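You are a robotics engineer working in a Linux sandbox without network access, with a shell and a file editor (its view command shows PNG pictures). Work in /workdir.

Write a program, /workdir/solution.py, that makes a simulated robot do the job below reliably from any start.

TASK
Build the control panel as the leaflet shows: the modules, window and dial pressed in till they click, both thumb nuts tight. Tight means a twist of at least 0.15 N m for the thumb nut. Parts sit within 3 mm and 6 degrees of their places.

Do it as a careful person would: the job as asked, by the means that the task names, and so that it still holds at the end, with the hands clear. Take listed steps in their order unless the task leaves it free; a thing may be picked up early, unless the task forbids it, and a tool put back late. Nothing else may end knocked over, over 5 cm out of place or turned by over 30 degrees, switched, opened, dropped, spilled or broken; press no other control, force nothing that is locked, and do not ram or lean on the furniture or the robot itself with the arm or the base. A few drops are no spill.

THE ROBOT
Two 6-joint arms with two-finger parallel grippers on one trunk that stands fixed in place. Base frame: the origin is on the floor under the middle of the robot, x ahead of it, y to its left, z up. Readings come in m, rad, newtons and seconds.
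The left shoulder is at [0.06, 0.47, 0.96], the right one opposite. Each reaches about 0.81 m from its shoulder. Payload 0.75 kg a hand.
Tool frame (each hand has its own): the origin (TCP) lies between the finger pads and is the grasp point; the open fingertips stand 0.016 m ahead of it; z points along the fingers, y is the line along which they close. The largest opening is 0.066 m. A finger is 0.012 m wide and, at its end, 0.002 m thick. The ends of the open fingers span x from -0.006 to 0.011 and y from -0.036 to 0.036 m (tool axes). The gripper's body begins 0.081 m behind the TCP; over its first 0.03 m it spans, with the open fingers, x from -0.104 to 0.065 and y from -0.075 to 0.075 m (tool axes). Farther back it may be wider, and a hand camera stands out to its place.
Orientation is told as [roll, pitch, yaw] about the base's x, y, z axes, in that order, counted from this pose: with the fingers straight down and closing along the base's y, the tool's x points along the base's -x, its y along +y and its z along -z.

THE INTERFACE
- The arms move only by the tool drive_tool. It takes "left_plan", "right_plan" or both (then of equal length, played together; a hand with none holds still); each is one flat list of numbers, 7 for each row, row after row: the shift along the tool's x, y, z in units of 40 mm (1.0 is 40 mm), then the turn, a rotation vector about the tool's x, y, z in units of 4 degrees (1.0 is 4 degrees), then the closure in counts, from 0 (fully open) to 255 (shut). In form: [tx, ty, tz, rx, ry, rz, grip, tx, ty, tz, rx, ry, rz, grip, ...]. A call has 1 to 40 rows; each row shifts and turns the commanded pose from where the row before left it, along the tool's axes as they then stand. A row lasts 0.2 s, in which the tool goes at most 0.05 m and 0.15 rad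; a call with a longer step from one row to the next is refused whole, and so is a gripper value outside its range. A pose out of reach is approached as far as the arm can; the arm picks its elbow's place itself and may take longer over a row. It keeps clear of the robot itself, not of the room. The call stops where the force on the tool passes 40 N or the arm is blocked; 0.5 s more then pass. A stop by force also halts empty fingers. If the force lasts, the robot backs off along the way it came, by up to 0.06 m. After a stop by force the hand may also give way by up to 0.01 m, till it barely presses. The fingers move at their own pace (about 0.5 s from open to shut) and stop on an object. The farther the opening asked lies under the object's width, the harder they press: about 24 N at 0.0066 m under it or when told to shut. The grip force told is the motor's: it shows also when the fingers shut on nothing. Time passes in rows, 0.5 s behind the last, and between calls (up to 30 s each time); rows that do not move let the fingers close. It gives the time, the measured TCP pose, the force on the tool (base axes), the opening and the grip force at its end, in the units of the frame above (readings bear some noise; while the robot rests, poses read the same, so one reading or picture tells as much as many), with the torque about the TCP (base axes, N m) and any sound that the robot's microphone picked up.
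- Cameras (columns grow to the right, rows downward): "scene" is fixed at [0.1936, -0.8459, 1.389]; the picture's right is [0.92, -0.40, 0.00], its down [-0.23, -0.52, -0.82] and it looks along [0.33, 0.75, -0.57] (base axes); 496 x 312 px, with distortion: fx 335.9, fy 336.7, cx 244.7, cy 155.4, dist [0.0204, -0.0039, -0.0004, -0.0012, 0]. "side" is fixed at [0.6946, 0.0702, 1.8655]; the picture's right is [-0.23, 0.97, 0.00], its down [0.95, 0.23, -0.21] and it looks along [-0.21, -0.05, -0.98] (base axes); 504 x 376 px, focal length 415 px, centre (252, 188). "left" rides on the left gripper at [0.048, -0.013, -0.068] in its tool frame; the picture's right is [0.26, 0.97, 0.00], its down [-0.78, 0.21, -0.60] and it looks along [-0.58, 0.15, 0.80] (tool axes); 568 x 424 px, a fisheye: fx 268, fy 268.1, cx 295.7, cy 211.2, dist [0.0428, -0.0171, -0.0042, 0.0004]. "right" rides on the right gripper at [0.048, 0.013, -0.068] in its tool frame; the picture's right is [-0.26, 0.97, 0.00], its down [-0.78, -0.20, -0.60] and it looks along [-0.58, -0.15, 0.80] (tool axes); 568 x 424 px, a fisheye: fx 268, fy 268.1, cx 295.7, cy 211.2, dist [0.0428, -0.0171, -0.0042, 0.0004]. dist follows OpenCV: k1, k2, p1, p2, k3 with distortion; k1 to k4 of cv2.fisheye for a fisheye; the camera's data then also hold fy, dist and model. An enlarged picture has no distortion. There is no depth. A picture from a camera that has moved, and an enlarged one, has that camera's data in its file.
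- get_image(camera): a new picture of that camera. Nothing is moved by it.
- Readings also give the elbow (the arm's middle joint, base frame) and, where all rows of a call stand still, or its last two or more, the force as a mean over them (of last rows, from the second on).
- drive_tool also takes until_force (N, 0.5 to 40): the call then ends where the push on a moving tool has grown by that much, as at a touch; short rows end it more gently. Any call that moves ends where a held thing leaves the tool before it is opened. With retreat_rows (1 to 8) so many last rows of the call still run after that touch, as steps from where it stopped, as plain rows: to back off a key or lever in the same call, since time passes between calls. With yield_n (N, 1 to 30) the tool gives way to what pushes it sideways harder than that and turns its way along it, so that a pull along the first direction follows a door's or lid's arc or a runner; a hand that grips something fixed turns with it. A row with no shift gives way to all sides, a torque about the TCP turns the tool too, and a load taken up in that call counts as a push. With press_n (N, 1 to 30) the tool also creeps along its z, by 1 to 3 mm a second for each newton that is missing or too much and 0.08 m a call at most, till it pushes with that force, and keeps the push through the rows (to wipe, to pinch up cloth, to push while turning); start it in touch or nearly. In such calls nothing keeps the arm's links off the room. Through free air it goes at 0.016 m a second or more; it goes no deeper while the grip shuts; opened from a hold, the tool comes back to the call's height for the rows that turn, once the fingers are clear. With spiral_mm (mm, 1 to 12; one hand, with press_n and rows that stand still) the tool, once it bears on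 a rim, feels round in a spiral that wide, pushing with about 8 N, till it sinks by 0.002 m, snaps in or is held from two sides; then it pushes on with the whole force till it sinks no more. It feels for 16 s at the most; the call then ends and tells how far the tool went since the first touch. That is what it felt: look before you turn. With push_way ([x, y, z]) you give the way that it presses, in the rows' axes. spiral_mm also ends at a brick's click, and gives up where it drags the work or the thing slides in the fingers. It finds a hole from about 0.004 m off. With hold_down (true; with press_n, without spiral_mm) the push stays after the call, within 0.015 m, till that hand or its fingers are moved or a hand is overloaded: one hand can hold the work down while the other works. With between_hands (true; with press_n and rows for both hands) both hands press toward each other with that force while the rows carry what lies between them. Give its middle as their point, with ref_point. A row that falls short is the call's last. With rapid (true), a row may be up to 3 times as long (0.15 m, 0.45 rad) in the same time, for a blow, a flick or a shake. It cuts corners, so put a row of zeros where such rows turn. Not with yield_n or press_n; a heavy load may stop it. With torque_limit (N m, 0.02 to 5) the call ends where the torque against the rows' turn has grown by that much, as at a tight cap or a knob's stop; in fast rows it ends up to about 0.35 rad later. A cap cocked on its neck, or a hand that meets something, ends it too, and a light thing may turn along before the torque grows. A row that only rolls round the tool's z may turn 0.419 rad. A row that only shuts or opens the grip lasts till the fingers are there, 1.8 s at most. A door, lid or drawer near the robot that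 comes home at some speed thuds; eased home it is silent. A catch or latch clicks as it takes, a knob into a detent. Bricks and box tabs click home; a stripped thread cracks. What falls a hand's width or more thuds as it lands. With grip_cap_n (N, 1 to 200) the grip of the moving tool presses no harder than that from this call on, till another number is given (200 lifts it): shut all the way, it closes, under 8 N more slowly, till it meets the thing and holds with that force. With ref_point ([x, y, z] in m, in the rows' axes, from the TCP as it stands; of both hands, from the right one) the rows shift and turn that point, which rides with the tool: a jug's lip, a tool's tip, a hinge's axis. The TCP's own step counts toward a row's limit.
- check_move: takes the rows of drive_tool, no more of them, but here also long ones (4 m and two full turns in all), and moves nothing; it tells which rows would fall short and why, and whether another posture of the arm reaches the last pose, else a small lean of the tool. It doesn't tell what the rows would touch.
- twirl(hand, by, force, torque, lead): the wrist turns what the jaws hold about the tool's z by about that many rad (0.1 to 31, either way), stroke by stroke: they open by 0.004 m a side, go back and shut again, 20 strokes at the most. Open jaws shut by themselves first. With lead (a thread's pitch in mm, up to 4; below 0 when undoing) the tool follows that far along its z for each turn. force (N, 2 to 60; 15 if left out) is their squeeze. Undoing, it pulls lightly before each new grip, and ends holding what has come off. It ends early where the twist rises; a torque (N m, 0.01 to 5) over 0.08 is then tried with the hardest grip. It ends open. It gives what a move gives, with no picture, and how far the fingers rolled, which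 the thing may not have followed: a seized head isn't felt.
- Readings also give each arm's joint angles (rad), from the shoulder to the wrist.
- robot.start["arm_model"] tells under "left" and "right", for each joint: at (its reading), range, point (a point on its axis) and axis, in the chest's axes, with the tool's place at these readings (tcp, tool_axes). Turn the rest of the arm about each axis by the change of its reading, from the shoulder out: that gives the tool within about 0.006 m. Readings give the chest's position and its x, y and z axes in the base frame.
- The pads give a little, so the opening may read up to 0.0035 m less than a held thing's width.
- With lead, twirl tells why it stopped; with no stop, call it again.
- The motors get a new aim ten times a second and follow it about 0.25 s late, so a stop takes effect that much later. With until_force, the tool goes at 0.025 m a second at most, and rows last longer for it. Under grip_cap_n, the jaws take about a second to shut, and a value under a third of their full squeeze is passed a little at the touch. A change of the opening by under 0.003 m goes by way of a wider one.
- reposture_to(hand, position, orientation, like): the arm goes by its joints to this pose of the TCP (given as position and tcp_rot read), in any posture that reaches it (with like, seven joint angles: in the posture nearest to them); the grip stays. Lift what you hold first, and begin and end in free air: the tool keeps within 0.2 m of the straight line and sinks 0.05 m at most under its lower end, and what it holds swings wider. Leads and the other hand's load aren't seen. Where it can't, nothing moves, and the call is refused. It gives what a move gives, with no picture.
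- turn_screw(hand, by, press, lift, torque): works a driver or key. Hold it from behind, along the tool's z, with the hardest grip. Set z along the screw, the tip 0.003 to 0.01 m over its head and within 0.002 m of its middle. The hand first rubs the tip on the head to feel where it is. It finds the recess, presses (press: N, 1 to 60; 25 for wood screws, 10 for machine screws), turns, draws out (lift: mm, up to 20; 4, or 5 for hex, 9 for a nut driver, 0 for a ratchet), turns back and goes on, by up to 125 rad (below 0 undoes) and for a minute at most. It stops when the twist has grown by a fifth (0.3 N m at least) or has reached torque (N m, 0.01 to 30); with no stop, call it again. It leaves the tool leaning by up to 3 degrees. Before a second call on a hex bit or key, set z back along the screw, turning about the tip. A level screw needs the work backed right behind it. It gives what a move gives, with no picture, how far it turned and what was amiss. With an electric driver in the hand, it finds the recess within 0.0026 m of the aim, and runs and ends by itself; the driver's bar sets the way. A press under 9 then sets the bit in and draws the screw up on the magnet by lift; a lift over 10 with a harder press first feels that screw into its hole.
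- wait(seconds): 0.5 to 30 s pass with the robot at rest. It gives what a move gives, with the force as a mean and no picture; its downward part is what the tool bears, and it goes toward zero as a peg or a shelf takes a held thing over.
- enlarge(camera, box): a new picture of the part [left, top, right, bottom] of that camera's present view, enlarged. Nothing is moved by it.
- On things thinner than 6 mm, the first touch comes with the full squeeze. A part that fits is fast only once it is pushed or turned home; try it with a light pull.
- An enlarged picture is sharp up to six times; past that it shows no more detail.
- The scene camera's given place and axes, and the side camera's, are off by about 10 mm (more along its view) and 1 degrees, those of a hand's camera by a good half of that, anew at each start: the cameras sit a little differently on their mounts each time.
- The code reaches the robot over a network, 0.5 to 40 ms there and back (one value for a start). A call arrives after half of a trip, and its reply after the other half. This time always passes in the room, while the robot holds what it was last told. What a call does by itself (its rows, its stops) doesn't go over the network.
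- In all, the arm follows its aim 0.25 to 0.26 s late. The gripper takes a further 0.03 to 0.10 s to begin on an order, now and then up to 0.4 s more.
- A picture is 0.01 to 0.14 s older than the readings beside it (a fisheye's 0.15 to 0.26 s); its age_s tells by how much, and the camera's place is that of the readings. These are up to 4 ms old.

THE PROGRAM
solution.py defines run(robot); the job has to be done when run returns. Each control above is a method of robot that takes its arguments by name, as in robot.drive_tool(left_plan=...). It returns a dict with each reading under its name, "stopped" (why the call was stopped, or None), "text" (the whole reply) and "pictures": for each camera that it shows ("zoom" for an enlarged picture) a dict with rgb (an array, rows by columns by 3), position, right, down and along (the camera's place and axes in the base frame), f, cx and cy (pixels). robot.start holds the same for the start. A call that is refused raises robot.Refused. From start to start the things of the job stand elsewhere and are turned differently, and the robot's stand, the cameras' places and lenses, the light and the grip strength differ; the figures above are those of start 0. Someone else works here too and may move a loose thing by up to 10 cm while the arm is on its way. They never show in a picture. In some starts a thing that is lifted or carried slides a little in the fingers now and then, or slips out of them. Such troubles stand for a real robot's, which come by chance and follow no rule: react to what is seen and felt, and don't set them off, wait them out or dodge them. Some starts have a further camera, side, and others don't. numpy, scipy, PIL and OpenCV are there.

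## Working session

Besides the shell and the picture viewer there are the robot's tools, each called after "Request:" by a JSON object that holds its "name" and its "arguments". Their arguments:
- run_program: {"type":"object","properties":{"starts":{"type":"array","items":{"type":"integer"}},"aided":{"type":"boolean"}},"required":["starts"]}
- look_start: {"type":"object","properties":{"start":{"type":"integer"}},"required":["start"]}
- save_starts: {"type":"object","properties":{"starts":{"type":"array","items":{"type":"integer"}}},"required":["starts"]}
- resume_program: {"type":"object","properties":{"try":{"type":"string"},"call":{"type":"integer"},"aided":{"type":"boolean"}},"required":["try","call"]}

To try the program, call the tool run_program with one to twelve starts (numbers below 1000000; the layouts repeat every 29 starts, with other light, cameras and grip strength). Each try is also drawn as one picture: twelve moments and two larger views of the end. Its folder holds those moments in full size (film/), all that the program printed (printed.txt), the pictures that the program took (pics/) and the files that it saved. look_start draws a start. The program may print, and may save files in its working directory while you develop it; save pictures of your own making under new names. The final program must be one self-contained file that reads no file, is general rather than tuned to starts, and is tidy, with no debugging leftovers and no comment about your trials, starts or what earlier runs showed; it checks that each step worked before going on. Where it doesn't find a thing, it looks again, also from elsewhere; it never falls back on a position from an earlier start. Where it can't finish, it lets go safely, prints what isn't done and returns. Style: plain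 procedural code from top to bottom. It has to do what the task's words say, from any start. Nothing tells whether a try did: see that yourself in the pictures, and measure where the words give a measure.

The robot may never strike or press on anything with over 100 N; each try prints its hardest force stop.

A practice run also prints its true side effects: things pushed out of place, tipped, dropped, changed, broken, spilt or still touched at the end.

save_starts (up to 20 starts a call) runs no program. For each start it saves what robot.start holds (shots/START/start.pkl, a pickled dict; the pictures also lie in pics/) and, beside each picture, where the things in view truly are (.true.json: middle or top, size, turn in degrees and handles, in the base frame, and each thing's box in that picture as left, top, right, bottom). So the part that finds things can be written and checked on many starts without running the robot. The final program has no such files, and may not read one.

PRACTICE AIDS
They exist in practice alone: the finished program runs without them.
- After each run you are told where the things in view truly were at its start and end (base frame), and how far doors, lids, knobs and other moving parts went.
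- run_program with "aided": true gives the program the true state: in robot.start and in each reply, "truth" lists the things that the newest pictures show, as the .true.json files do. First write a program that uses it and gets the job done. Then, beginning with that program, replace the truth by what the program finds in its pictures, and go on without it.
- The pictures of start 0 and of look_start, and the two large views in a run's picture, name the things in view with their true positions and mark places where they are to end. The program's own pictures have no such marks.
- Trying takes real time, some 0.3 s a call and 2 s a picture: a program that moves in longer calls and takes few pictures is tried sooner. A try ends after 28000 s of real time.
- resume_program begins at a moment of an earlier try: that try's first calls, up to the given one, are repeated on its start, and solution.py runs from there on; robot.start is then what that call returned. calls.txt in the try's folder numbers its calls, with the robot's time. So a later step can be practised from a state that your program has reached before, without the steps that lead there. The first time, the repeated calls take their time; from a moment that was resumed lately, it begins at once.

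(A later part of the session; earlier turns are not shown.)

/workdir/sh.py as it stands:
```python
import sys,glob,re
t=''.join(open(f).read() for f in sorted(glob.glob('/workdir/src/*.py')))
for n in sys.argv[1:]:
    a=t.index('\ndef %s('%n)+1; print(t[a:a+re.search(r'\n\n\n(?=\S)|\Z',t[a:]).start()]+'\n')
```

```bash
cd /workdir; cat src/60_knowing.py src/50_looking.py
```

```text
# ---------------------------------------------------------------- keeping track of the things

def new_thing(name, pose=None):
    return dict(KINDS[name], name=name, pose=pose, seat=None, handled=False, failed=[])


def things_named(bench, name):
    return [thing for thing in bench["things"] if thing["name"] == name]


def middle_of(thing):
    return carry(thing["pose"], thing["model"]["middle"])


def is_near(thing, point, distance):
    return thing["pose"] is not None and np.linalg.norm(middle_of(thing) - point) < distance


def is_large(thing):
    return thing["model"]["radius"] > 0.1


def neighbours(bench, thing, pose):
    """The things that may hide some of the thing at that pose."""
    return [(other["model"], other["pose"]) for other in bench["things"]
            if other is not thing and other["pose"] is not None
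            and np.linalg.norm(other["pose"][:3, 3] - pose[:3, 3]) < thing["model"]["radius"] + other["model"]["radius"] + 0.04]


def nearest_arm(bench, point):
    return min(bench["arms"], key=lambda arm: np.linalg.norm(point - arm["shoulder"])
               + 0.3 * np.linalg.norm(point - tool_pose(arm)[:3, 3]))


def travel(bench, arm, pose):
    """Takes the tool and its load over all obstacles to the pose, or as near above it as there is room."""
    for other in bench["arms"]:
        if other is not arm:
            park(other)
    hold, start = bench["hold"], tool_pose(arm)
    points = np.vstack([hand_points(gap) for gap in (arm["gap"], FULL_GAP * (1 - arm["grip"] / 255))])
    if hold:
        points = np.vstack([points, carry(inverse(hold["grip"]), hold["thing"]["model"]["skin"])])
    heights = widened(height_map(bench, [hold["thing"]] if hold else []), 15)
    heights = np.maximum(heights, bench["station"][2, 3] + 0.022)

    def least_height(tool):
        spots = carry(tool, points)
        return tool[2, 3] + (heights[cells(spots)] - spots[:, 2]).max()

    top = max(least_height(tool) for tool in between(arm, start, pose, 0.4)) + 0.018
    over = [shifted(tool, max(top - tool[2, 3], 0) * Z) for tool in (start, pose)]
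    get_in_step(arm)
    move(arm, *over, pose, rest=2)
    if np.linalg.norm(difference(pose, tool_pose(arm))[:3]) > 8 * MM:
        note(" astray", difference(pose, tool_pose(arm)) / U)
        get_in_step(arm)
        move(arm, pose, rest=2)
    if hold:
        hold["thing"]["pose"] = tool_pose(arm) @ inverse(hold["grip"])


def look_at(bench, arm, target, distance, margin, twist=0.0, lean=-5.0, roll=0.0):
    """Takes an open hand's camera to about that distance from the target, and looks."""
    heights = widened(height_map(bench), 15)
    for distance in distance + np.arange(0, 0.1, 0.01):
        pose = viewpoint(arm, target, distance, twist, lean, roll, 17)
        points = carry(pose, hand_points(FULL_GAP))
        if (points[:, 2] > heights[cells(points)] + 0.012).all():
            break
    set_gap(arm, FULL_GAP)
    travel(bench, arm, pose)
    return look(arm, target, margin)


def survey(bench, shift=0.0, twist=0.0):
    """Pictures of the whole bench from above."""
    targets = [carry(bench["station"], np.array([x + shift, y, 0]))
               for x in np.arange(-0.45, 0.5, 0.18) for y in (-0.13, 0.04)]
    views = []
    for arm in bench["arms"][::-1]:
        for target in sorted((t for t in targets if t[1] * arm["shoulder"][1] > 0), key=lambda t: abs(t[1])):
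            x, y, _ = target - arm["shoulder"]
            views.append(look_at(bench, arm, target, 0.29, 0.16, twist - np.arctan2(y, x) / DEG))
    return views


def is_taken(bench, thing, pose):
    """Whether something else is known to be where the thing is guessed to be."""
    middle = carry(pose, thing["model"]["middle"])
    x, y, _ = carry(inverse(bench["station"]), middle)
    behind = middle + 0.018 * bench["station"][:3, 1]
    if abs(x) > 0.57 or bench["fixtures"][cells(behind)] > bench["station"][2, 3] + 0.012:
        return True
    if any(np.hypot(*(body["section"][0][:2] - [x, y])) < 11 * MM for body in STATION["solids"]):
        return True
    if any(name == thing["name"] and np.linalg.norm((spot - middle)[:2]) < 0.01 for name, spot in bench["mistakes"]):
        return True
    return not is_large(thing) and any(
        (np.abs(carry(inverse(other["pose"]), middle) - other["model"]["middle"]) < other["model"]["size"] / 2
         + 0.02 * np.abs(other["pose"][2, :3])).all()
        for other in bench["things"] if other["pose"] is not None and not (thing["handled"] and is_large(other)))


def search(bench, views, things):
    """Gives the things the most convincing poses that the views show for them.

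    Where two kinds claim one place, the one that has less to fall back on gets it.
    """
    options = []
    for thing in things:
        thing["pose"] = None
    for name in dict.fromkeys(thing["name"] for thing in things):
        alike, guesses, found = [thing for thing in things if thing["name"] == name], [], []
        thing = max(alike, key=lambda thing: thing["handled"])
        for score, pose in scan([views] if is_large(thing) else [[view] for view in views], thing, bench["station"]):
            known = any(np.linalg.norm(difference(pose, other)[:3]) < 8 * MM for _, other in guesses)
            if (len(guesses) < len(alike) + 7 and not known and not is_taken(bench, thing, pose)
                    and is_on_table(views, bench["station"], pose)):
                guesses.append((score, pose))
        for score, guess in guesses[:1 if is_large(thing) else None]:
            support, pose = (1, guess) if is_large(thing) else identify(views, thing, guess, neighbours(bench, thing, guess))
            if score + support > 1.45:
                found.append((score + support, pose))
        found.sort(key=lambda option: -option[0])
        middles = np.array([carry(pose, thing["model"]["middle"]) for _, pose in found])
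        scores = [score for k, (score, _) in enumerate(found) if (np.linalg.norm(middles[:k] - middles[k], axis=1) > 0.014).all()]
        spare = (scores[len(alike):] + [1.45])[0]
        options += [(score + 0.5 * max(score - spare, 0) + 0.6 * (thing["model"]["radius"] > 0.02), score, alike, pose)
                    for score, pose in found]
    for _, score, alike, pose in sorted(options, key=lambda option: -option[0]):
        thing = next((thing for thing in alike if thing["pose"] is None and not is_taken(bench, thing, pose)), None)
        if thing:
            thing["pose"] = pose
            note(" search", thing["name"], score, middle_of(thing) / MM)


def take_stock(robot):
    """Calibrates the arms, and finds the station and the things on it."""
    arms = [make_arm(robot, name) for name in ("right", "left")]
    board = calibrate_arms(arms)
    station = frame(turn(-Z * np.pi / 2), board[:3, 3] + [0.137, 0, -0.009])
    bench = {"arms": arms, "station": station, "hold": None, "mistakes": [], "sounds": [], "lane": [],
             "fixtures": np.full(MAP_SPOTS.shape[:2], station[2, 3], np.float32),
             "things": [new_thing("housing"), new_thing("circuit board", board)] + [new_thing(s[0]) for s in STEPS[1:]]}
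    for arm in arms:
        arm["rack"], arm["sounds"] = station @ RACK_CORNER, bench["sounds"]
    views = survey(bench)
    station = bench["station"] = scan([views], KINDS["station"], station, np.arange(-110, -70, 0.5) * DEG)[0][1]
    bench["fixtures"] = ground(station, MAP_SPOTS).astype(np.float32)
    stamp(bench["fixtures"], STATION, station)
    stamp(bench["fixtures"], LEAFLET, station @ LEAFLET_STAND)
    x, y = np.mgrid[-0.44:0.44:0.01, -0.21:0.1:0.01].reshape(2, -1)
    mat = carry(station, np.c_[x, y, 0 * x][np.abs(x) > 0.16])
    for arm in arms:
        arm["rack"] = station @ RACK_CORNER
        seen = [(view, pixels_of(view, mat)) for view in views if view["white"] is arm["white"]]
        colours = np.log(np.vstack([sample(v["smooth"], p[None])[0, in_sight(v, p)] for v, p in seen]) + 6)
        arm["white"][:] = np.median(colours - colours[:, 1:2], 0) + np.percentile(colours[:, 1], 70)
        note("arm", arm["errors"][:6] / DEG, arm["errors"][6:] / U, np.exp(arm["white"]))
    for large in (True, False):
        search(bench, views, [t for t in bench["things"] if t["pose"] is None and is_large(t) == large])
    return bench


def close_guesses(thing, pose, thorough):
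    """The poses to try for a thing that lies about where the pose is."""
    model = thing["model"]
    if is_large(thing):
        tilts = (0, -3, 3, -6, 6, -10, 10)[:7 if thorough else 3]
        return [nudged(pose, np.r_[rise * MM * Z, pose[:3, :3] @ [2 * a, b, yaw] * DEG])
                for rise in (0, 7, -7) for a in tilts for b in tilts for yaw in (0, -1.5, 1.5)]
    spot, foot = carry(pose, model["middle"]), carry(pose, model["skin"])[:, 2].min()
    return [pose] + [resting(model, rotation, spot, foot) for rotation in orientations(thing, 15 if thorough else 90)]


def tidied(thing, pose):
    """Of the poses that look alike, one with its top up, and if it is round, with its y level."""
    if thing["reversible"] and pose[2, 2] < 0:
        pose = reoriented(thing["model"], pose, pose[:3, :3] @ turn(np.pi * X))
    if len(thing["alike"]) >= 24:
        pose = pose @ frame(turn(Z * np.arctan2(pose[2, 1], pose[2, 0])))
    return pose


def with_dot(view, pose):
    """The buzzer's pose with its top at the end that has the light dot, and whether an end shows at all."""
    facing = unit(view["pose"][:3, 3] - pose[:3, 3]) @ pose[:3, 2]
    ends = [pose, reoriented(BUZZER, pose, pose[:3, :3] @ turn(np.pi * X))][::1 if facing > 0 else -1]
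    ring = rim((np.array([0, 0, 1, 1]), True), 0.4)[0]
    spots = (np.array([0.6, 3.6])[:, None, None] * ring + 15 * Z) * MM
    dot, face = np.median(np.log(sample(view["smooth"], pixels_of(view, carry(ends[0], spots))).mean(2) + 6), axis=1)
    note(" dot", facing, dot - face)
    return ends[int(dot - face < 0.15)], abs(facing) > 0.3


def grounded(bench, view, thing, pose):
    """The pose slid along the line of sight so that the thing neither floats nor sinks into the bench."""
    skin = carry(pose, thing["model"]["skin"])
    floating = (skin[:, 2] - widened(height_map(bench, [thing]), 6)[cells(skin)]).min() - 3 * MM
    sunk = ground(bench["station"], skin + 0.01 * unit(skin - pose[:3, 3])).min() - skin[:, 2].min() - 4 * MM
    sight = view["pose"][:3, 3] - pose[:3, 3]
    return shifted(pose, sight / sight[2] * (max(sunk, 0) - max(floating, 0)))


def examine(bench, thing):
    """Looks closely at where the thing should be, if need be from several sides. Tells whether it is there."""
    arm, pose, model, earlier = nearest_arm(bench, middle_of(thing)), thing["pose"], thing["model"], []
    for angles in ((0, 0, 0), (70, 12, 9), (-70, 12, -9), (0, 22, 0)):
        view = look_at(bench, arm, carry(pose, model["middle"]), 0.14 + 0.7 * model["radius"], model["radius"] + 0.022, *angles)
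        others = neighbours(bench, thing, pose)
        score, found = recognise(view, thing, close_guesses(thing, pose, False), 12, others)
        if score < 0.75:
            score, found = max((score, found), recognise(view, thing, close_guesses(thing, pose, True), 12, others),
                               key=lambda r: r[0] + 0.06 * (r[1] is found))
        found, top_known = with_dot(view, found) if model is BUZZER else (found, True)
        found = tidied(thing, found if is_large(thing) else grounded(bench, view, thing, found))
        middle, axis = carry(found, model["middle"]), found[:3, 2]
        note(" examine", thing["name"], arm["name"], score, (middle - middle_of(thing)) / MM,
             "tilt", np.arccos(found[2, 2]) / DEG, "foot", (carry(found, model["skin"])[:, 2].min() - bench["station"][2, 3]) / MM)
        show(view, model, found, others, score)
        agreed = any(np.linalg.norm(middle - place) < 5 * MM and axis @ way > 0.98 for place, way in earlier)
        if score > 0.72 and axis[2] > 0.98 or score > (0.72 if is_large(thing) else 0.55) and agreed and top_known:
            thing["pose"] = found
            return True
        if score > 0.55:
            earlier += [(middle, axis), (middle, -axis)][:1 + (thing["reversible"] or not top_known)]
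            pose = found
    return False


def find(bench, thing):
    """Makes sure of the thing's pose: looks where it was, then round there, then over the whole bench."""
    last = None if thing["pose"] is None else middle_of(thing)
    if last is not None and examine(bench, thing):
        return
    for attempt in range(last is None, 4):
        if attempt:
            views = survey(bench, (-0.045, 0.045, 0)[attempt - 1], (-30, 30, 90)[attempt - 1])
        else:
            last[2] = bench["station"][2, 3]
            views = [look_at(bench, nearest_arm(bench, last), last, 0.27, 0.16, twist) for twist in (-45, 45)]
        bench["mistakes"] = []
        rivals = [other for other in bench["things"] if other["seat"] is None and not is_large(other)]
        for k in range(2):
            search(bench, views, rivals if attempt > 1 and not k and not is_large(thing) else [thing])
            if thing["pose"] is None:
                break
            if examine(bench, thing):
                return
            bench["mistakes"].append((thing["name"], middle_of(thing)))
    thing["pose"] = None
    raise LookupError(f"the {thing['name']} isn't found")


def place_panel(bench, pose):
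    """Moves the housing and all that is fitted to it."""
    for thing in bench["things"]:
        if thing["seat"] is not None:
            thing["pose"] = pose @ thing["seat"]


def panel_top(bench):
    """The uppermost large part of the panel."""
    return [thing for thing in bench["things"] if thing["seat"] is not None and is_large(thing)][-1]


def sight_panel(bench, view):
    """Brings the panel's pose up to date from a view. Tells whether the view shows it."""
    top = panel_top(bench)
    others = neighbours(bench, top, top["pose"])
    level = frame(turn(Z * yaw_of(top["pose"])), top["pose"][:3, 3])
    for shift, angle, needed in ((7, 1.5, 0.75), (24, 9, 0.55)):
        found = seek(view, top["model"], level, shift, angle, others, 0.3)
        note(" panel", found["share"], difference(found["pose"], level) / U)
        doubt = np.linalg.inv(found["information"] + np.linalg.inv(spread(10, [0.3, 0.3, 1])))
        if found["share"] > needed and np.trace(doubt[:3, :3]) < (1.5 * MM) ** 2 and found["pose"][2, 2] > 0.999:
            place_panel(bench, found["pose"] @ inverse(top["seat"]))
            show(view, top["model"], found["pose"], others, found["share"])
            return True
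    show(view, top["model"], found["pose"], others, found["share"])
    return False


def find_panel(bench):
    """Looks at the panel from above, and seeks it if it has been moved. Gives the view."""
    top = panel_top(bench)
    for twist in (0, 60, -60):
        view = look_at(bench, nearest_arm(bench, middle_of(top)), middle_of(top), 0.26, 0.2, twist)
        if sight_panel(bench, view):
            return view
        yaws = yaw_of(top["pose"]) + np.arange(-45, 45, 1.5) * DEG
        for score, pose in scan([[view]], top, shifted(bench["station"], top["seat"][2, 3] * Z), yaws)[:1]:
            if score > 0.6:
                place_panel(bench, pose @ inverse(top["seat"]))
    raise LookupError("the housing isn't found")


def find_front(bench):
    """Turns the housing's frame so that its front is the long wall with the light label."""
    housing = bench["things"][0]
    find(bench, housing)
    if housing["pose"][0, 1] < 0:
        housing["pose"] = housing["pose"] @ frame(turn(np.pi * Z))
    x, z = np.mgrid[-60:61:2, 6:15:2] * MM
    wall = carry(housing["pose"], np.dstack([x, 0 * x - 51 * MM, z]))
    view = look_at(bench, nearest_arm(bench, wall[30, 2]), wall[30, 2], 0.2, 0.08, lean=25)
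    light = np.log(sample(view["smooth"], pixels_of(view, wall)).mean(2) + 6)
    contrast = np.median(light[np.abs(x) < 0.024]) - np.median(light[np.abs(x) > 0.032])
    note(" label", contrast)
    housing["seat"] = np.eye(4)
    if contrast < 0.2:
        housing["pose"] = housing["pose"] @ frame(turn(np.pi * Z))


# ---------------------------------------------------------------- looking with the hands

REACH = 0.585


def finger_shape(gap):
    """The fingers' outline as the hand's own camera sees it."""
    rows = []
    for side in (-1, 1):
        corner = on_finger(FINGER, side, gap)
        for i, j, outward, face, count in ((0, 4, -X, -side * Y, 24), (0, 1, Z, -side * Y, 10), (2, 6, side * Y, X, 24)):
            for point in np.linspace(corner[i], corner[j], 2 * count + 1)[1::2]:
                rows.append([*point, *unit(corner[j] - corner[i]), *outward, *face, 0, -1, 1])
    return {"edges": np.array(rows), "solids": []}


def picture_pose(picture):
    axes = np.transpose([picture["right"], picture["down"], picture["along"]])
    return frame(turn(turn_vector(axes)), picture["position"])


def camera_mount(arm, errors):
    return nudged(arm["mount"], errors[6:])


def look(arm, points, margin=0.0):
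    """An enlarged picture of the points, and of margin metres round them, ready for fitting."""
    lens = arm["lens"]
    mount = camera_mount(arm, arm["errors"])
    seen = carry(inverse(tool_pose(arm) @ mount), np.atleast_2d(points))
    angle = np.arctan2(np.linalg.norm(seen[:, :2], axis=1), seen[:, 2])[:, None].clip(0, 1.2)
    radius = lens["f"] * angle * np.polyval([*lens["dist"][::-1], 1], angle ** 2)
    pixels = [lens["cx"], lens["cy"]] + radius * unit(seen[:, :2])
    border = lens["f"] * np.arctan(margin / np.linalg.norm(seen, axis=1, keepdims=True))
    height, width = lens["rgb"].shape[:2]
    low = np.clip((pixels - border).min(0), [50, 0], [width - 110, height - 80])
    high = np.clip((pixels + border).max(0), low + 80, [width - 30, height])
    picture = arm["robot"].enlarge(camera=arm["name"], box=[float(v) for v in (*low, *high)])["pictures"]["zoom"]
    view = dict(make_view(picture, tool_pose(arm) @ mount), target=np.atleast_2d(points).mean(0), white=arm["white"])
    covered = np.zeros(view["free"].shape, np.uint8)
    for side in (-1, 1):
        for piece in (FINGER, KNUCKLE):
            corners = project(view, carry(inverse(mount), on_finger(piece, side, arm["gap"])))
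            cv2.fillConvexPoly(covered, cv2.convexHull(corners.clip(-2e4, 2e4).astype(np.int32)), 1)
    view["free"] = cv2.distanceTransform(1 - covered, cv2.DIST_L2, 3) > 2 + 0.006 * view["f"]
    return view


def stretch(arm, poses):
    """How far the wrist lies from the shoulder."""
    return np.linalg.norm(poses[..., :3, 3] - TOOL_LENGTH * poses[..., :3, 2] - arm["shoulder"], axis=-1)


def viewpoint(arm, target, distance, twist=0.0, lean=-12.0, roll=0.0, slant=20.0):
    """A pose in reach from which the camera sees the target, slant degrees off the fingers' direction.

    The tool leans outward by lean degrees, or by more where the target is too far for that.
    """
    eye = camera_mount(arm, arm["errors"])[:3, 3]
    spot = eye + distance * (np.cos(slant * DEG) * Z - np.sin(slant * DEG) * unit(eye * [1, 1, 0]))
    outward = unit((target - arm["shoulder"]) * [1, 1, 0])
    for lean in np.arange(lean, 60, 2):
        leaning = (lean * np.cross(-Z, outward) + roll * outward) * DEG
        pose = posed(arm, target, leaning, twist * DEG)
        pose = shifted(pose, target - carry(pose, spot))
        if stretch(arm, pose) < REACH - 0.015:
            break
    return pose


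def park(arm):
    """Takes the arm up and aside, clear of the other one."""
    pose = tool_pose(arm)
    wrist = carry(pose, -TOOL_LENGTH * Z) - arm["shoulder"]
    raised = unit(wrist * [1, 1, 0]) * min(np.linalg.norm(wrist[:2]), 0.53) + max(wrist[2], 0.13) * Z
    home = posed(arm, arm["shoulder"] + [0.28, 0, 0.02], np.zeros(3), 0.0)
    if np.linalg.norm(difference(home, pose)[:3]) > 0.04:
        move(arm, shifted(pose, raised - wrist), home)


# ---------------------------------------------------------------- calibration

BENCH_GUESS = 0.75
# Views of the board: distance, twist, lean, roll, slant.
CALIBRATION_VIEWS = [(0.24, 0, -10, 0, 20), (0.22, 35, 5, 8, 20), (0.20, 80, -5, 18, 22), (0.21, 135, 22, 0, 18),
                     (0.18, 45, 22, -14, 12), (0.21, -25, -12, -16, 22), (0.20, -85, 12, 0, 20)]


def green_patch(view):
    """Poses at which the largest green patch of the picture could be the board."""
    red, green, blue = np.log(view["smooth"] + 6).transpose(2, 0, 1)
    lit = green > np.median(green)
    patch = (green - red > np.median((green - red)[lit]) + 0.2) & (green - blue > np.median((green - blue)[lit]) + 0.1)
    labels, count = ndimage.label(ndimage.binary_closing(ndimage.binary_opening(patch), iterations=4))
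    if not count:
        return []
    pixels = np.argwhere(labels == 1 + np.argmax(np.bincount(labels.ravel())[1:]))[:, ::-1]
    middle, sides, angle = cv2.minAreaRect(on_level(view, pixels, BENCH_GUESS + 0.01)[:, :2].astype(np.float32))
    yaw = angle * DEG + (np.pi / 2 if sides[1] > sides[0] else 0)
    eye = view["pose"][:3, 3]
    return [frame(turn(Z * (yaw + half)), eye + scale * ([*middle, BENCH_GUESS + 0.01] - eye))
            for scale in (1, 0.296 / max(*sides, 0.15)) for half in (0, np.pi)]


def calibrate(arms, sightings, board):
    """The joints' zero errors, the cameras' mounting errors and the board's pose that explain the sightings."""
    scale = np.r_[np.tile(np.r_[np.array([2, 1, 1, 3, 3, 3]) * DEG, [6 * MM] * 3, [0.7 * DEG] * 3], len(arms)),
                  [50 * MM] * 3, 2 * DEG, 2 * DEG, 20 * DEG]
    level = frame(turn(Z * yaw_of(board)), board[:3, 3])

    def misfits(x):
        x = x * scale
        result = []
        for k, angles, seen, weights in sightings:
            errors = x[12 * k:12 * k + 12]
            camera = camera_mount(arms[k], errors)
            if angles is not None:
                camera = inverse(nudged(level, x[-6:])) @ chain(arms[k], angles + errors[:6])[0] @ camera
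            misfit = weights @ difference(camera @ seen, np.eye(4))
            result.append(misfit / (1 + misfit @ misfit / 25) ** 0.25)
        return np.r_[np.concatenate(result), x / scale]

    start = np.r_[np.concatenate([arm["errors"] for arm in arms]), difference(board, level)]
    x = least_squares(misfits, start / scale, max_nfev=8).x * scale
    for k, arm in enumerate(arms):
        arm["errors"] = x[12 * k:12 * k + 12]
    return nudged(level, x[-6:])


def sighting(view, found, noise):
    """A fitted pose in the camera's frame, and weights for its misfit in the thing's own axes."""
    axes = np.kron(np.eye(2), found["pose"][:3, :3])
    doubt = np.linalg.inv(axes.T @ found["information"] @ axes + np.eye(6)) + noise
    return inverse(view["pose"]) @ found["pose"], np.linalg.cholesky(np.linalg.inv(doubt)).T


def sight_fingers(arm, views):
    """Sightings of the fingers in (view, gap) pairs, at the one place that suits all the views best."""
    pairs = [(dict(view, pose=arm["mount"], free=np.ones_like(view["free"]), maps={}), finger_shape(gap)) for view, gap in views]
    guesses = [seek(*pair, np.eye(4), shift, 0, tilt=0.7)["pose"] for pair in pairs for shift in (8, 16)]
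    fits = max(([fit(*pair, guess, spread(2, 0.5), reach=6) for pair in pairs] for guess in guesses),
               key=lambda fits: sum(found["share"] for found in fits))
    note(" fingers", np.array([10 * found["share"] for found in fits]))
    return [sighting(view, found, spread(0.15, 0.1)) for (view, _), found in zip(pairs, fits) if found["share"] > 0.7]


def find_board(arm):
    for aside in (0.0, 0.2, -0.2):
        target = np.array([0.45, aside, BENCH_GUESS])
        move(arm, viewpoint(arm, target, 0.34, twist=np.sign(arm["shoulder"][1]) * 45), rest=2)
        guesses = green_patch(look(arm, target, 0.4))
        if guesses:
            view = look(arm, carry(guesses[0], BOARD["corners"]), 0.03)
            found = max((seek(view, BOARD, guess, 25, 4) for guess in guesses), key=lambda f: f["share"])
            if found["share"] > 0.55:
                return found["pose"]
    raise RuntimeError("the circuit board isn't found")


def calibrate_arms(arms):
    """Each hand looks at the board and at its own fingers from several sides. Gives the board's pose."""
    sightings = []
    for arm in arms[::-1]:
        park(arm)
    for k, arm in enumerate(arms):
        park(arms[1 - k])
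        side = np.sign(arm["shoulder"][1])
        expected = find_board(arm)
        board = board if k else expected
        good, views = 0, []
        for n, (distance, twist, lean, roll, slant) in enumerate(CALIBRATION_VIEWS):
            arm["grip"] = 90 * (n % 2)
            target = expected[:3, 3] + side * 0.05 * Y
            move(arm, viewpoint(arm, target, distance, side * twist, lean, side * roll, slant), rest=2)
            view = look(arm, [target, carry(tool_pose(arm), np.array([-0.06, 0, 0.12]))], 0.12)
            views.append((view, arm["gap"]))
            found = seek(view, BOARD, expected, *((20, 3) if good < 3 else (8, 0)))
            if found["share"] > 0.55:
                sightings.append((k, arm["angles"], *sighting(view, found, spread(0.5, 0.13))))
                expected = board = calibrate(arms, sightings, board)
                good += 1
        fingers = sight_fingers(arm, views)
        if good < 4 or not fingers:
            raise LookupError(f"the {arm['name']} hand doesn't see the circuit board and its fingers well enough")
        sightings += [(k, None, *seen) for seen in fingers]
        board = calibrate(arms, sightings, board)
    return board
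```

```bash
cd /workdir; python3 sh.py recognise outline; cat src/45_planning.py
```

```text
def recognise(view, kind, guesses, shift, others=(), doubt=spread(4, 8)):
    """The best of the guesses, each free to be shift mm off; the first is the one expected.

    Gives how convincing it is, and its pose.
    """
    model = kind["model"]
    scale = view["f"] / np.linalg.norm(carry(guesses[0], model["middle"]) - view["pose"][:3, 3])
    shrink = int(np.clip(min(model["radius"], 0.025) * scale / 18, 2, 8))
    slid = [slide(view, model, guess, shift * MM * scale, shrink, others) for guess in guesses]
    best = sorted(slid, key=lambda s: -s[0] - likeliness(s[1]))[:10]
    doubt, results = doubt / (1 + (0.4 * MM * scale) ** 2), []
    for pose, favour in [(guesses[0], 0.02), (slid[0][1], 0.02)] + [(pose, 0) for _, pose in best]:
        found = fit(view, model, pose, doubt, others, 3 * shrink + 4)
        found = fit(view, model, found["pose"], doubt, others, 8)
        score = found["share"] * min(1.0, 0.5 + 2.5 * colour_share(view, kind, found["pose"], IN_SHADOW))
        results.append((score + favour + likeliness(found["pose"]), score, found["pose"]))
    _, score, pose = max(results, key=lambda r: r[0])
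    return score, with_mark(view, pose) if model is DIAL else pose

def outline(view, model, pose, others=(), limit=600, clip=True):
    """The model's visible edge points, their normals in the picture, their shades and weights."""
    to_camera = inverse(view["pose"]) @ pose
    eye = inverse(to_camera)[:3, 3]
    edges = model["edges"]
    points, keep = edge_points(edges, eye)
    seen = carry(to_camera, points)
    keep &= seen[:, 2] > 0.02
    if clip:
        keep &= in_sight(view, project(view, seen))
    index = np.flatnonzero(keep)
    if len(index) > limit:
        index = index[np.linspace(0, len(index) - 1, limit).astype(int)]
    index = index[~hidden(model, points[index], eye)]
    for other_model, other_pose in others:
        over = inverse(other_pose) @ pose
        index = index[~hidden(other_model, carry(over, points[index]), carry(over, eye))]
    edges, seen = edges[index], seen[index]
    pixels = project(view, seen)
    along = unit(project(view, seen + 1e-4 * edges[:, 3:6] @ to_camera[:3, :3].T) - pixels)
    outward = project(view, seen + 1e-4 * edges[:, 6:9] @ to_camera[:3, :3].T) - pixels
    normals = along[:, ::-1] * [1, -1]
    normals[(normals * outward).sum(1) < 0] *= -1
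    return {"index": index, "points": points[index], "pixels": pixels, "normals": normals,
            "shade": edges[:, 13], "weight": edges[:, 14]}



# ---------------------------------------------------------------- room to move

CELL = 1.5 * MM
MAP_CORNER = np.array([0.1, -0.9])
MAP_SPOTS = MAP_CORNER + CELL * np.moveaxis(np.mgrid[:600, :1200], 0, -1)
PAD = np.array([3, 0, 12.5]) * MM
# Corners of a finger in the tool's frame, y counted from its pad: at its tip, then farther back.
FINGER = np.array([[-1.06, 0, 14.85], [9.0, 0, 14.85], [8.8, 2.1, 14.85], [-1.06, 2.1, 14.85],
                   [-13.5, 3.4, -20], [16, 3.4, -20], [15.7, 17.6, -20], [-13.5, 17.6, -20]]) * MM
FINGER_SKIN = np.array([point for ring in np.linspace(FINGER[:4], 1.5 * FINGER[4:] - 0.5 * FINGER[:4], 17) for k in range(4)
                        for point in np.linspace(ring[k], ring[k - 1], 2 + int(np.abs(ring[k] - ring[k - 1]).max() / 0.0045))[1:]])
KNUCKLE = np.array([[-13.5, 3.4, -20], [16, 3.4, -20], [19, 14, -26], [19, 45, -26], [27, 45, -42],
                    [27, 12, -42], [-26, 7, -55], [22, 7, -55], [-20, 45, -55]]) * MM
PALM = np.array([(x, y, z) for x, z in ((-104, -81), (-110, -111), (-40, -81), (65, -81), (75, -111))
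                 for y in (-75, -45, -15, 15, 45, 75)] + [(60, -15, -62), (60, 15, -62)]) * MM


def pivoted(vector):
    """A turn about the point between the pads, in the tool's frame."""
    return frame(turn(vector), PAD - turn(vector) @ PAD)


def on_finger(points, side, gap):
    return (points + gap / 2 * Y) * [1, side, 1]


def hand_points(gap):
    """Points on the outside of the hand, in the tool's frame."""
    return np.vstack([on_finger(FINGER_SKIN, -1, gap), on_finger(FINGER_SKIN, 1, gap), PALM])


def cells(points):
    index = np.round((points[..., :2] - MAP_CORNER) / CELL).astype(int).clip(0, np.array(MAP_SPOTS.shape[:2]) - 1)
    return index[..., 0], index[..., 1]


def stamp(heights, model, pose):
    """Raises a map of heights by a model."""
    rows, columns = cells(carry(pose, model["corners"]))
    box = np.s_[rows.min():rows.max() + 1, columns.min():columns.max() + 1]
    tops = top_heights(model, pose, MAP_SPOTS[box].reshape(-1, 2))
    heights[box] = np.maximum(heights[box], tops.reshape(heights[box].shape))


def height_map(bench, without=()):
    """The heights of the bench and of all that is known to lie on it, apart from the given things."""
    heights = bench["fixtures"].copy()
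    for thing in bench["things"]:
        if thing["pose"] is not None and not any(thing is other for other in without):
            stamp(heights, thing["model"], thing["pose"])
    return heights


def widened(heights, margin):
    size = 2 * round(margin * MM / CELL) + 1
    return cv2.dilate(heights, cv2.getStructuringElement(cv2.MORPH_ELLIPSE, (size, size)))


def danger_zones(heights):
    """Maps to keep above, each with the cost of a millimetre below it."""
    return [(heights, 2.0), (widened(heights, 3), 0.35), (widened(heights, 7.5), 0.08)]


def crowding(zones, tool, gap):
    """The cost of the hand's nearness to other things."""
    points = carry(tool, hand_points(gap))
    points[-len(PALM):, 2] -= 5 * MM
    index = cells(points)
    return sum(cost * np.clip((heights[index] - points[:, 2]).max() / MM, 0, 6 + 10 * cost) for heights, cost in zones)


# ---------------------------------------------------------------- planning grips and stopovers

STOPOVER_COST = 2.5
HOPELESS = 1e3


def strain(arm, tools, shifts=np.zeros(3)):
    """The cost of holding the tool at each of these poses, moved by the shifts."""
    side, along = tools[..., :3, 0], tools[..., :3, 2]
    wrist = tools[..., :3, 3] - TOOL_LENGTH * along - arm["shoulder"] + shifts
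    span = np.hypot(wrist[..., 0], wrist[..., 1])
    length = np.hypot(span, wrist[..., 2])
    rise, crook = np.arctan2(wrist[..., 2], span), np.arccos(np.minimum(length / ARM_LENGTH, 1))
    forearm = wrist * (np.cos(rise - crook) / span)[..., None]
    forearm[..., 2] = np.sin(rise - crook)
    bend = np.arccos((forearm * along).sum(-1).clip(-1, 1)) / DEG
    roll = np.abs(np.arctan2((forearm * tools[..., :3, 1]).sum(-1), -(forearm * side).sum(-1))) / DEG
    lean = np.arccos((-along[..., 2]).clip(-1, 1)) / DEG
    excess = ((length - 0.574) / 0.012, (0.26 - span) / 0.025, (18 - (rise + crook) / DEG) / 3, (35 - bend) / 10,
              (bend - 105) / 7, (roll - 135) / 10, np.minimum(0.19 - wrist[..., 0], -0.02 - wrist[..., 2]) / 0.015,
              (0.16 - np.linalg.norm(from_rack(arm, tools, shifts), axis=-1)) / 0.01)
    return (lean / 25) ** 2 + (roll / 220) ** 2 + sum(np.maximum(e, 0) ** 4 for e in excess)


def grips_of(thing):
    """All ways to grip a thing: the tool's poses in its frame, and the widths and drawbacks."""
    tools, details = [], []
    for middle, yaws, width, drawback in thing["pinches"]:
        for yaw in yaws:
            for pitch in np.arange(-180, 180, 10 if len(yaws) > 2 else 5):
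                rotation = turn(Z * yaw * DEG) @ turn(Y * pitch * DEG) @ TOOL_DOWN
                tools.append(frame(rotation, np.array(middle) * MM - rotation @ PAD))
                details.append((width * MM, drawback))
    return np.array(tools), *np.transpose(details)


def stopovers(bench, thing, heights):
    """Where the thing could be put down: for each of some poses, the shifts that give room, and their costs."""
    model, station = thing["model"], bench["station"]
    large = model["radius"] > 0.1
    x, y = np.mgrid[-0.4:0.41:0.03, -0.2:0.09:0.03].reshape(2, -1)
    spots = np.vstack([carry(station, np.c_[x, y, 0 * x]), thing["origin"][:3, 3]])
    floor, heights = bench["fixtures"] if large else ground(station, MAP_SPOTS), heights.copy()
    for pose in bench["lane"]:
        stamp(heights, LANE, pose)
    free = (heights < floor + MM) & (heights < station[2, 3] + 0.012) & (large | (floor > station[2, 3] - MM))
    room = cv2.distanceTransform(free.astype(np.uint8), cv2.DIST_L2, 3) * CELL
    upright = thing["origin"][2, 2] > 0.7
    result = []
    for up in [Z] if upright else [Z, X, -X, Y, -Y][:5 if thing["folds"] == 1 else 4 if thing["folds"] else 2]:
        for yaw in np.arange(0, 1 if up[2] and len(thing["alike"]) >= 24 else 360, 15) * DEG + yaw_of(thing["origin"]):
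            pose = resting(model, turn(Z * yaw) @ upward(up), np.zeros(2), 0)
            low, high = model["corners"][[0, -1]]
            body = np.stack(np.meshgrid(*map(np.linspace, low, high, (model["size"] / 0.009).astype(int) + 2)), -1)
            index = cells(spots[:, None] + carry(pose, body.reshape(-1, 3)))
            margins = room[index].min(1)
            shifts = np.c_[spots[:, :2], floor[index].max(1)]
            costs = ((0.008 if large else 0.016) / (margins + 1e-4)) ** 2
            costs += 3 * (floor[index] < station[2, 3] - MM).mean(1) + 2 * (model["size"] @ np.abs(up) > 0.04)
            if (costs < 4).any():
                result.append((pose, shifts[costs < 4], costs[costs < 4]))
    return result


def opening(width, play):
    return min(width + 2 * play * MM, FULL_GAP)


def seating_costs(arm, thing, goals, grips, widths, zones):
    """For each grip the cost of bringing the thing to the handiest of the goals, and which one that is."""
    tools = goals[:, None] @ grips
    costs = 1.5 * strain(arm, tools)
    for i, j in np.argwhere(costs < 15):
        costs[i, j] += crowding(zones, shifted(tools[i, j], 2.5 * MM * Z), opening(widths[j], 2))
        if ENTRY[thing["name"]] < 5:
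            costs[i, j] += 2 * crowding(zones[:1], shifted(tools[i, j], 0.5 * MM * Z), widths[j])
    return np.where(costs < 15, costs, HOPELESS).min(0), costs.argmin(0)


def plan_route(bench, thing, goals):
    """The cheapest way to get the thing to a goal, by way of stopovers where one grip can't do it.

    Gives the first grip, and the stopovers with what it costs to go on from each.
    """
    arms, heights = bench["arms"], height_map(bench, [thing])
    zones = danger_zones(heights)
    grips, widths, drawbacks = grips_of(thing)
    some_goals = goals if len(goals) < 24 else goals[:1]
    onward = np.array([seating_costs(arm, thing, some_goals, grips, widths, zones)[0] for arm in arms]) + drawbacks
    stops = []
    for pose, shifts, costs in stopovers(bench, thing, heights):
        tools = pose @ grips
        usable = np.flatnonzero((tools[:, 2, :3] @ PALM.T).min(1) + tools[:, 2, 3] > 3 * MM)
        holding = np.array([strain(arm, tools[usable], shifts[:, None]) for arm in arms])
        if len(usable):
            stops.append({"pose": pose, "shifts": shifts, "costs": costs, "usable": usable, "holding": holding})
    for _ in range(4):
        for stop in stops:
            usable, holding = stop["usable"], stop["holding"]
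            stop["onward"] = (holding + onward[:, None, usable]).min((0, 2)) + stop["costs"] + STOPOVER_COST
            through = (holding + stop["onward"][:, None]).min(1) + drawbacks[usable]
            onward[:, usable] = np.minimum(onward[:, usable], through)
    return best_grip(bench, thing, onward, danger_zones(height_map(bench)) if is_large(thing) else zones), stops


def best_grip(bench, thing, onward, zones):
    """The cheapest grip on the thing as it lies. Where need be the hand is canted, and the thing gives way."""
    grips, widths, _ = grips_of(thing)
    cants = np.arange(-30, 31, 7.5)
    tools = thing["pose"] @ grips[:, None] @ np.array([pivoted(X * cant * DEG) for cant in cants])
    costs = np.array([strain(arm, tools) for arm in bench["arms"]]) + onward[..., None] + np.abs(cants) / 5
    best = {"cost": HOPELESS}
    for k, i, j in np.transpose(np.unravel_index(np.argsort(costs, axis=None)[:1500], costs.shape)):
        if costs[k, i, j] > best["cost"]:
            break
        failures = sum(np.exp(-np.sum((tools[i, j, :3, :3] - tried) ** 2) / 0.3) for tried in thing["failed"])
        for play, drawback in ((8, 0), (4.5, 0.5)):
            gap = opening(widths[i], play)
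            for rise in (0, 2):
                tool = shifted(tools[i, j], rise * MM * Z)
                cost = costs[k, i, j] + 2 * failures + drawback + rise / 3 + crowding(zones, tool, gap)
                if cost < best["cost"]:
                    best = {"cost": cost, "arm": bench["arms"][k], "reach": inverse(thing["pose"]) @ tool,
                            "grip": grips[i], "width": widths[i], "gap": gap}
    return best


def best_stopover(bench, hold):
    """The cheapest stopover for the thing in the hand: its cost and the thing's pose there."""
    thing, options = hold["thing"], []
    for stop in hold["stops"]:
        poses = stop["pose"] @ thing["alike"][::1 + thing["reversible"]]
        costs = strain(hold["arm"], poses @ hold["grip"], stop["shifts"][:, None]) + stop["onward"][:, None]
        options += [(costs[i, j], shifted(poses[j], stop["shifts"][i])) for i, j in enumerate(costs.argmin(1))]
    zones, gap = danger_zones(height_map(bench, [thing])), opening(hold["width"], 5)
    options = [(cost + crowding(zones, pose @ hold["grip"], gap), pose)
               for cost, pose in sorted(options, key=lambda o: o[0])[:300]]
    return min(options, key=lambda o: o[0], default=(HOPELESS, thing["origin"]))
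```

```bash
cd /workdir; grep -n "STEP 15\|STEP 16\|STEP 17" runs/032_start79/notes.txt runs/032_start58/notes.txt runs/032_start61/notes.txt | cut -c1-110; awk '/STEP 15/,/STEP 17/' runs/032_start79/notes.txt | grep -E " nut |turn|TEXT" | cut -c1-150 | tail -32; echo; awk '/STEP 16/,/STEP 17/' runs/032_start61/notes.txt | grep -E " nut |turn|TEXT" | cut -c1-150 | tail -28
```

```text
runs/032_start79/notes.txt:613:746 STEP 15 thumb nut 0 call 746 t=1026 cpu=123
runs/032_start79/notes.txt:628:768 STEP 15 thumb nut 1 call 768 t=1058 cpu=124
runs/032_start79/notes.txt:645:797 STEP 15 thumb nut 2 call 797 t=1107 cpu=131
runs/032_start79/notes.txt:672:830 STEP 15 thumb nut 3 call 830 t=1152 cpu=133
runs/032_start79/notes.txt:690:851 STEP 16 thumb nut 0 call 851 t=1177 cpu=134
runs/032_start79/notes.txt:710:876 STEP 16 thumb nut 1 call 876 t=1212 cpu=136
runs/032_start79/notes.txt:725:894 STEP 17 dial 0 call 894 t=1235 cpu=137
runs/032_start79/notes.txt:739:909 STEP 17 dial 1 call 909 t=1256 cpu=139
runs/032_start79/notes.txt:774:947 STEP 17 dial 2 call 947 t=1308 cpu=141
runs/032_start79/notes.txt:877:1058 STEP 17 dial 3 call 1058 t=1439 cpu=144
runs/032_start79/notes.txt:940:1127 STEP 17 dial 4 call 1127 t=1525 cpu=147
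runs/032_start79/notes.txt:975:1164 STEP 17 dial 5 call 1164 t=1566 cpu=149
runs/032_start58/notes.txt:730:897 STEP 15 thumb nut 0 call 897 t=1216 cpu=128
runs/032_start58/notes.txt:775:964 STEP 15 thumb nut 1 call 964 t=1311 cpu=134
runs/032_start58/notes.txt:888:1104 STEP 16 thumb nut 0 call 1104 t=1458 cpu=136
runs/032_start58/notes.txt:912:1133 STEP 16 thumb nut 1 call 1133 t=1494 cpu=137
runs/032_start58/notes.txt:983:1224 STEP 17 dial 0 call 1224 t=1594 cpu=139
runs/032_start58/notes.txt:1007:1250 STEP 17 dial 1 call 1250 t=1624 cpu=141
runs/032_start61/notes.txt:891:1051 STEP 15 thumb nut 0 call 1051 t=1377 cpu=123
runs/032_start61/notes.txt:909:1074 STEP 15 thumb nut 1 call 1074 t=1406 cpu=124
runs/032_start61/notes.txt:1000:1196 STEP 16 thumb nut 0 call 1196 t=1552 cpu=127
runs/032_start61/notes.txt:1027:1238 STEP 16 thumb nut 1 call 1238 t=1607 cpu=129
runs/032_start61/notes.txt:1051:1268 STEP 16 thumb nut 2 call 1268 t=1648 cpu=130
runs/032_start61/notes.txt:1144:1393 STEP 16 thumb nut 3 call 1393 t=1798 cpu=132
runs/032_start61/notes.txt:1161:1413 STEP 17 dial 0 call 1413 t=1822 cpu=133
runs/032_start61/notes.txt:1178:1432 STEP 17 dial 1 call 1432 t=1850 cpu=135
runs/032_start61/notes.txt:1202:1458 STEP 17 dial 2 call 1458 t=1882 cpu=137
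780  search thumb nut 2.50 [ 387.5 -393.4 756.5]
782  examine thumb nut right 0.78 [ 0.7 -0.7 0.4] tilt 0.54 foot -0.37
797 STEP 15 thumb nut 2 call 797 t=1107 cpu=131
799  examine thumb nut right 0.95 [ 0.3 0.1 -0.3] tilt 0.15 foot -0.57
826  try thumb nut 0.50 0 lean 0 -7.32 []
830 STEP 15 thumb nut 3 call 830 t=1152 cpu=133
832  examine thumb nut left 0.76 [ 1.1 -0.3 -2.3] tilt 0.51 foot 39.45
835  nut 0.80 [484.1 98.6 788.1]
840   turn 1.96 [-0.8 0.4 -1.9] 0.16 20.90
841   turn 1.16 [-1.8 0.9 -2.5] 0.15 20.30
842   turn 0.90 [-1.7 1.1 -2. ] 0.14 20.20
843   turn 0.63 [-1.8 1.4 -3.1] 0.11 20.20
844   turn 0.37 [-1.7 1.7 -0.8] 0.18 20.10
845   turn 0.10 [-1.4 2.1 -0.1] 0.24 20.00
846   turn -0.16 [-0.7 2.6 -0.1] 0.70 18.80
847   turn -0.43 [-0.4 2.8 -0.1] 0.87 18.80
848   turn -0.69 [-0. 3.3 -0. ] 0.89 18.80
851 DONE thumb nut []
851 STEP 16 thumb nut 0 call 851 t=1177 cpu=134
854  examine thumb nut right 0.79 [ 0.4 -0.2 0.1] tilt 0.43 foot -0.15
872  try thumb nut 0.50 0 lean 9 -5.96 []
876 STEP 16 thumb nut 1 call 876 t=1212 cpu=136
878  examine thumb nut right 0.88 [ 0.5 -0. -0.8] tilt 0.19 foot 38.44
881  nut 0.75 [ 492. -158.8 786.9]
885   turn 1.96 [-0. -0.6 -1.9] 0.12 19.90
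886   turn 1.16 [-0.2 -0.8 -2.7] 0.07 20.20
887   turn 0.90 [-0.3 -0.6 -2.8] 0.11 20.30
888   turn 0.63 [-0.2 -0.5 -2.3] 0.18 20.30
889   turn 0.37 [-0.1 -0.5 -0.1] 0.57 19.20
890   turn 0.10 [-0.3 -0.6 0. ] 0.55 19.10
891   turn -0.16 [-0.5 -0.8 -0. ] 0.60 19.10
894 DONE thumb nut []

1369   turn 1.96 [ 0.4 0. -0.1] 0.09 20.70
1370   turn 1.16 [ 0.9 0.1 -0.4] 0.11 20.70
1371   turn 0.37 [ 0.8 -0.4 -0.2] 0.12 20.60
1372   turn -0.43 [ 0.3 -0.5 -0.4] 0.13 20.60
1373   turn -1.23 [ 0.1 -0.6 0.3] 0.16 20.60
1374   turn -2.02 [-0.2 -0.4 -0.4] 0.13 20.60
1375   turn -2.75 [-1.7 0.4 -1.5] 0.13 20.70
1379  nut 0.78 [485.1 105.1 780.1]
1383   turn 1.96 [ 1. 2.7 -3.6] 0.31 20.10
1384   turn 1.69 [ 3. 4.5 -1.4] 0.39 20.20
1385   turn 1.42 [ 6. 5.5 -0.1] 0.28 19.40
1386   turn 1.16 [9.9 4.9 0.1] 0.18 17.40
1387   turn 0.89 [12.6 3.1 0.8] -0.01 14.50
1388   turn 0.63 [14.8 1.2 2. ] 0.03 4.30
1389    TEXT stopped in row 1 (left hand): the held thing left the tool; the commanded pose is now the measured one
1393 STEP 16 thumb nut 3 call 1393 t=1798 cpu=132
1395  examine thumb nut left 0.85 [-0.4 2.9 -0.8] tilt 0.62 foot 32.37
1398  nut 0.80 [484.1 108.4 780.1]
1402   turn 1.96 [ 0.4 0.2 -0.6] 0.10 20.70
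1403   turn 1.16 [ 0.6 -0.2 -0.9] 0.26 21.00
1404   turn 0.37 [-3.2 0.8 -3. ] 0.34 20.90
1405   turn 0.10 [-4.5 3.2 -3. ] 0.22 19.70
1406   turn -0.16 [-3.3 4.4 -0.2] 0.29 19.70
1407   turn -0.43 [-2.2 5.1 -0.1] 0.26 19.70
1408   turn -0.69 [-0.8 6.5 0.1] 0.33 19.20
1409   turn -0.96 [ 1.1 6.8 -0.3] 0.66 19.30
1410   turn -1.23 [2.8 6.5 0.3] 0.37 19.30
1413 DONE thumb nut []
```

```bash
cd /workdir; cat dev/lg.py | head -30; python3 dev/lg.py 032 79 837 848 | cut -c1-170; python3 dev/lg.py 032 61 1366 1372 | cut -c1-170
```

```text
# lg.py RUN START FROM TO : readings
import sys; sys.path.insert(0,'/workdir/dev')
import an,numpy as np
r,s,a,b=map(int,sys.argv[1:5]); L=an.load((r,s)); np.set_printoptions(precision=2,suppress=True,linewidth=200)
for n in range(a,b+1):
    name,kw,q,t=L[n]; h='left' if 'left_plan' in kw or kw.get('hand')=='left' else 'right'
    if h+'_position' in q: print(n,name[:5],h[0],len(kw.get(h+'_plan',[]))//7,'t%.1f'%q['time'],np.round(np.array(q[h+'_position'])*1e3).astype(int),'F',np.round(q[h+'_ft_force']).astype(int),'T',np.array(q[h+'_torque']),'gap %.1f'%(q[h+'_finger_gap']*1e3),'g',q[h+'_grip_force'],'j',np.array(q[h+'_joint angles'])[4:])
start79 1  8.1 | tw -0.7 med 0.18 [0.14, 0.11, 0.18, 0.24, 0.7, 0.87, 0.89]
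start79 1  6.9 | tw -0.2 med 0.18 [0.12, 0.07, 0.11, 0.18, 0.57, 0.55, 0.6]
837 drive l 1 t1162.7 [489 102 810] F [ 7 -5  0] T [ 0.    0.09 -0.12] gap 36.0 g 0.1 j [0.03 1.27 2.72]
838 drive l 1 t1163.4 [488 103 808] F [ 6 -4 -2] T [-0.08 -0.06 -0.02] gap 36.0 g 0.2 j [0.02 1.28 2.72]
839 drive l 3 t1164.8 [488 103 808] F [ 14 -11   0] T [ 0.02  0.16 -0.04] gap 21.0 g 22.4 j [0.02 1.27 2.72]
840 drive l 3 t1166.1 [489 103 806] F [-8  5 11] T [0.07 0.01 0.16] gap 20.9 g 22.0 j [0.03 1.29 1.92]
841 drive l 3 t1167.3 [490 102 804] F [-9  8 10] T [-0.01 -0.05  0.15] gap 20.3 g 21.5 j [0.03 1.29 1.14]
842 drive l 1 t1168.0 [490 102 802] F [-1  2 13] T [0.06 0.1  0.14] gap 20.2 g 22.0 j [0.03 1.29 0.87]
843 drive l 1 t1168.7 [490 102 799] F [-3  4 12] T [0.04 0.15 0.11] gap 20.2 g 21.4 j [0.03 1.28 0.6 ]
844 drive l 1 t1169.5 [490 101 798] F [-9  9 15] T [-0.1  -0.09  0.18] gap 20.1 g 21.9 j [0.03 1.29 0.34]
845 drive l 1 t1170.2 [490 101 798] F [-4  4 15] T [-0.06 -0.01  0.24] gap 20.0 g 22.4 j [0.03 1.29 0.08]
846 drive l 1 t1171.0 [490 101 798] F [-4  3 16] T [ 0.39 -0.22  0.7 ] gap 18.8 g 22.1 j [ 0.03  1.29 -0.17]
847 drive l 1 t1171.7 [490 101 798] F [ 4 -6 16] T [ 0.42 -0.12  0.87] gap 18.8 g 21.8 j [ 0.02  1.28 -0.43]
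848 drive l 1 t1172.4 [490 101 798] F [ 6 -6 16] T [ 0.67 -0.26  0.89] gap 18.8 g 22.2 j [ 0.02  1.27 -0.69]
start61 8  6.3 5.4 4.4 3.7 2.8 2.0 1.0 0.2 | tw 1.2 med 0.11 [0.06, 0.22, 0.17, 0.48, 0.23, 0.46, 0.42]
start61 9  5.8 5.4 4.3 3.3 2.8 1.8 0.8 0.1 !1393 0.1 | tw -1.2 med 0.11 [0.34, 0.22, 0.29, 0.26, 0.33, 0.66, 0.37]
1366 drive l 1 t1768.2 [481 102 806] F [-12  10   2] T [ 0.   -0.13  0.07] gap 35.8 g 0.0 j [0.08 1.25 2.71]
1367 drive l 1 t1769.0 [481 102 806] F [-11  10   2] T [-0.02 -0.19  0.11] gap 35.8 g 0.0 j [0.08 1.25 2.71]
1368 drive l 3 t1770.7 [481 102 806] F [-10   9   1] T [-0.14  0.05  0.08] gap 20.7 g 33.2 j [0.08 1.25 2.71]
1369 drive l 3 t1772.0 [483 102 806] F [ 4 -4 13] T [0.13 0.1  0.09] gap 20.7 g 33.2 j [0.08 1.25 1.92]
1370 drive l 3 t1773.2 [485 101 806] F [-5  5 11] T [-0.08 -0.25  0.11] gap 20.7 g 32.7 j [0.07 1.26 1.13]
1371 drive l 3 t1774.3 [485  99 806] F [ 4 -3 11] T [0.14 0.11 0.12] gap 20.6 g 33.2 j [0.08 1.26 0.33]
1372 drive l 3 t1775.5 [483  98 805] F [-3  1  9] T [-0.25 -0.17  0.13] gap 20.6 g 33.0 j [ 0.08  1.26 -0.45]
```

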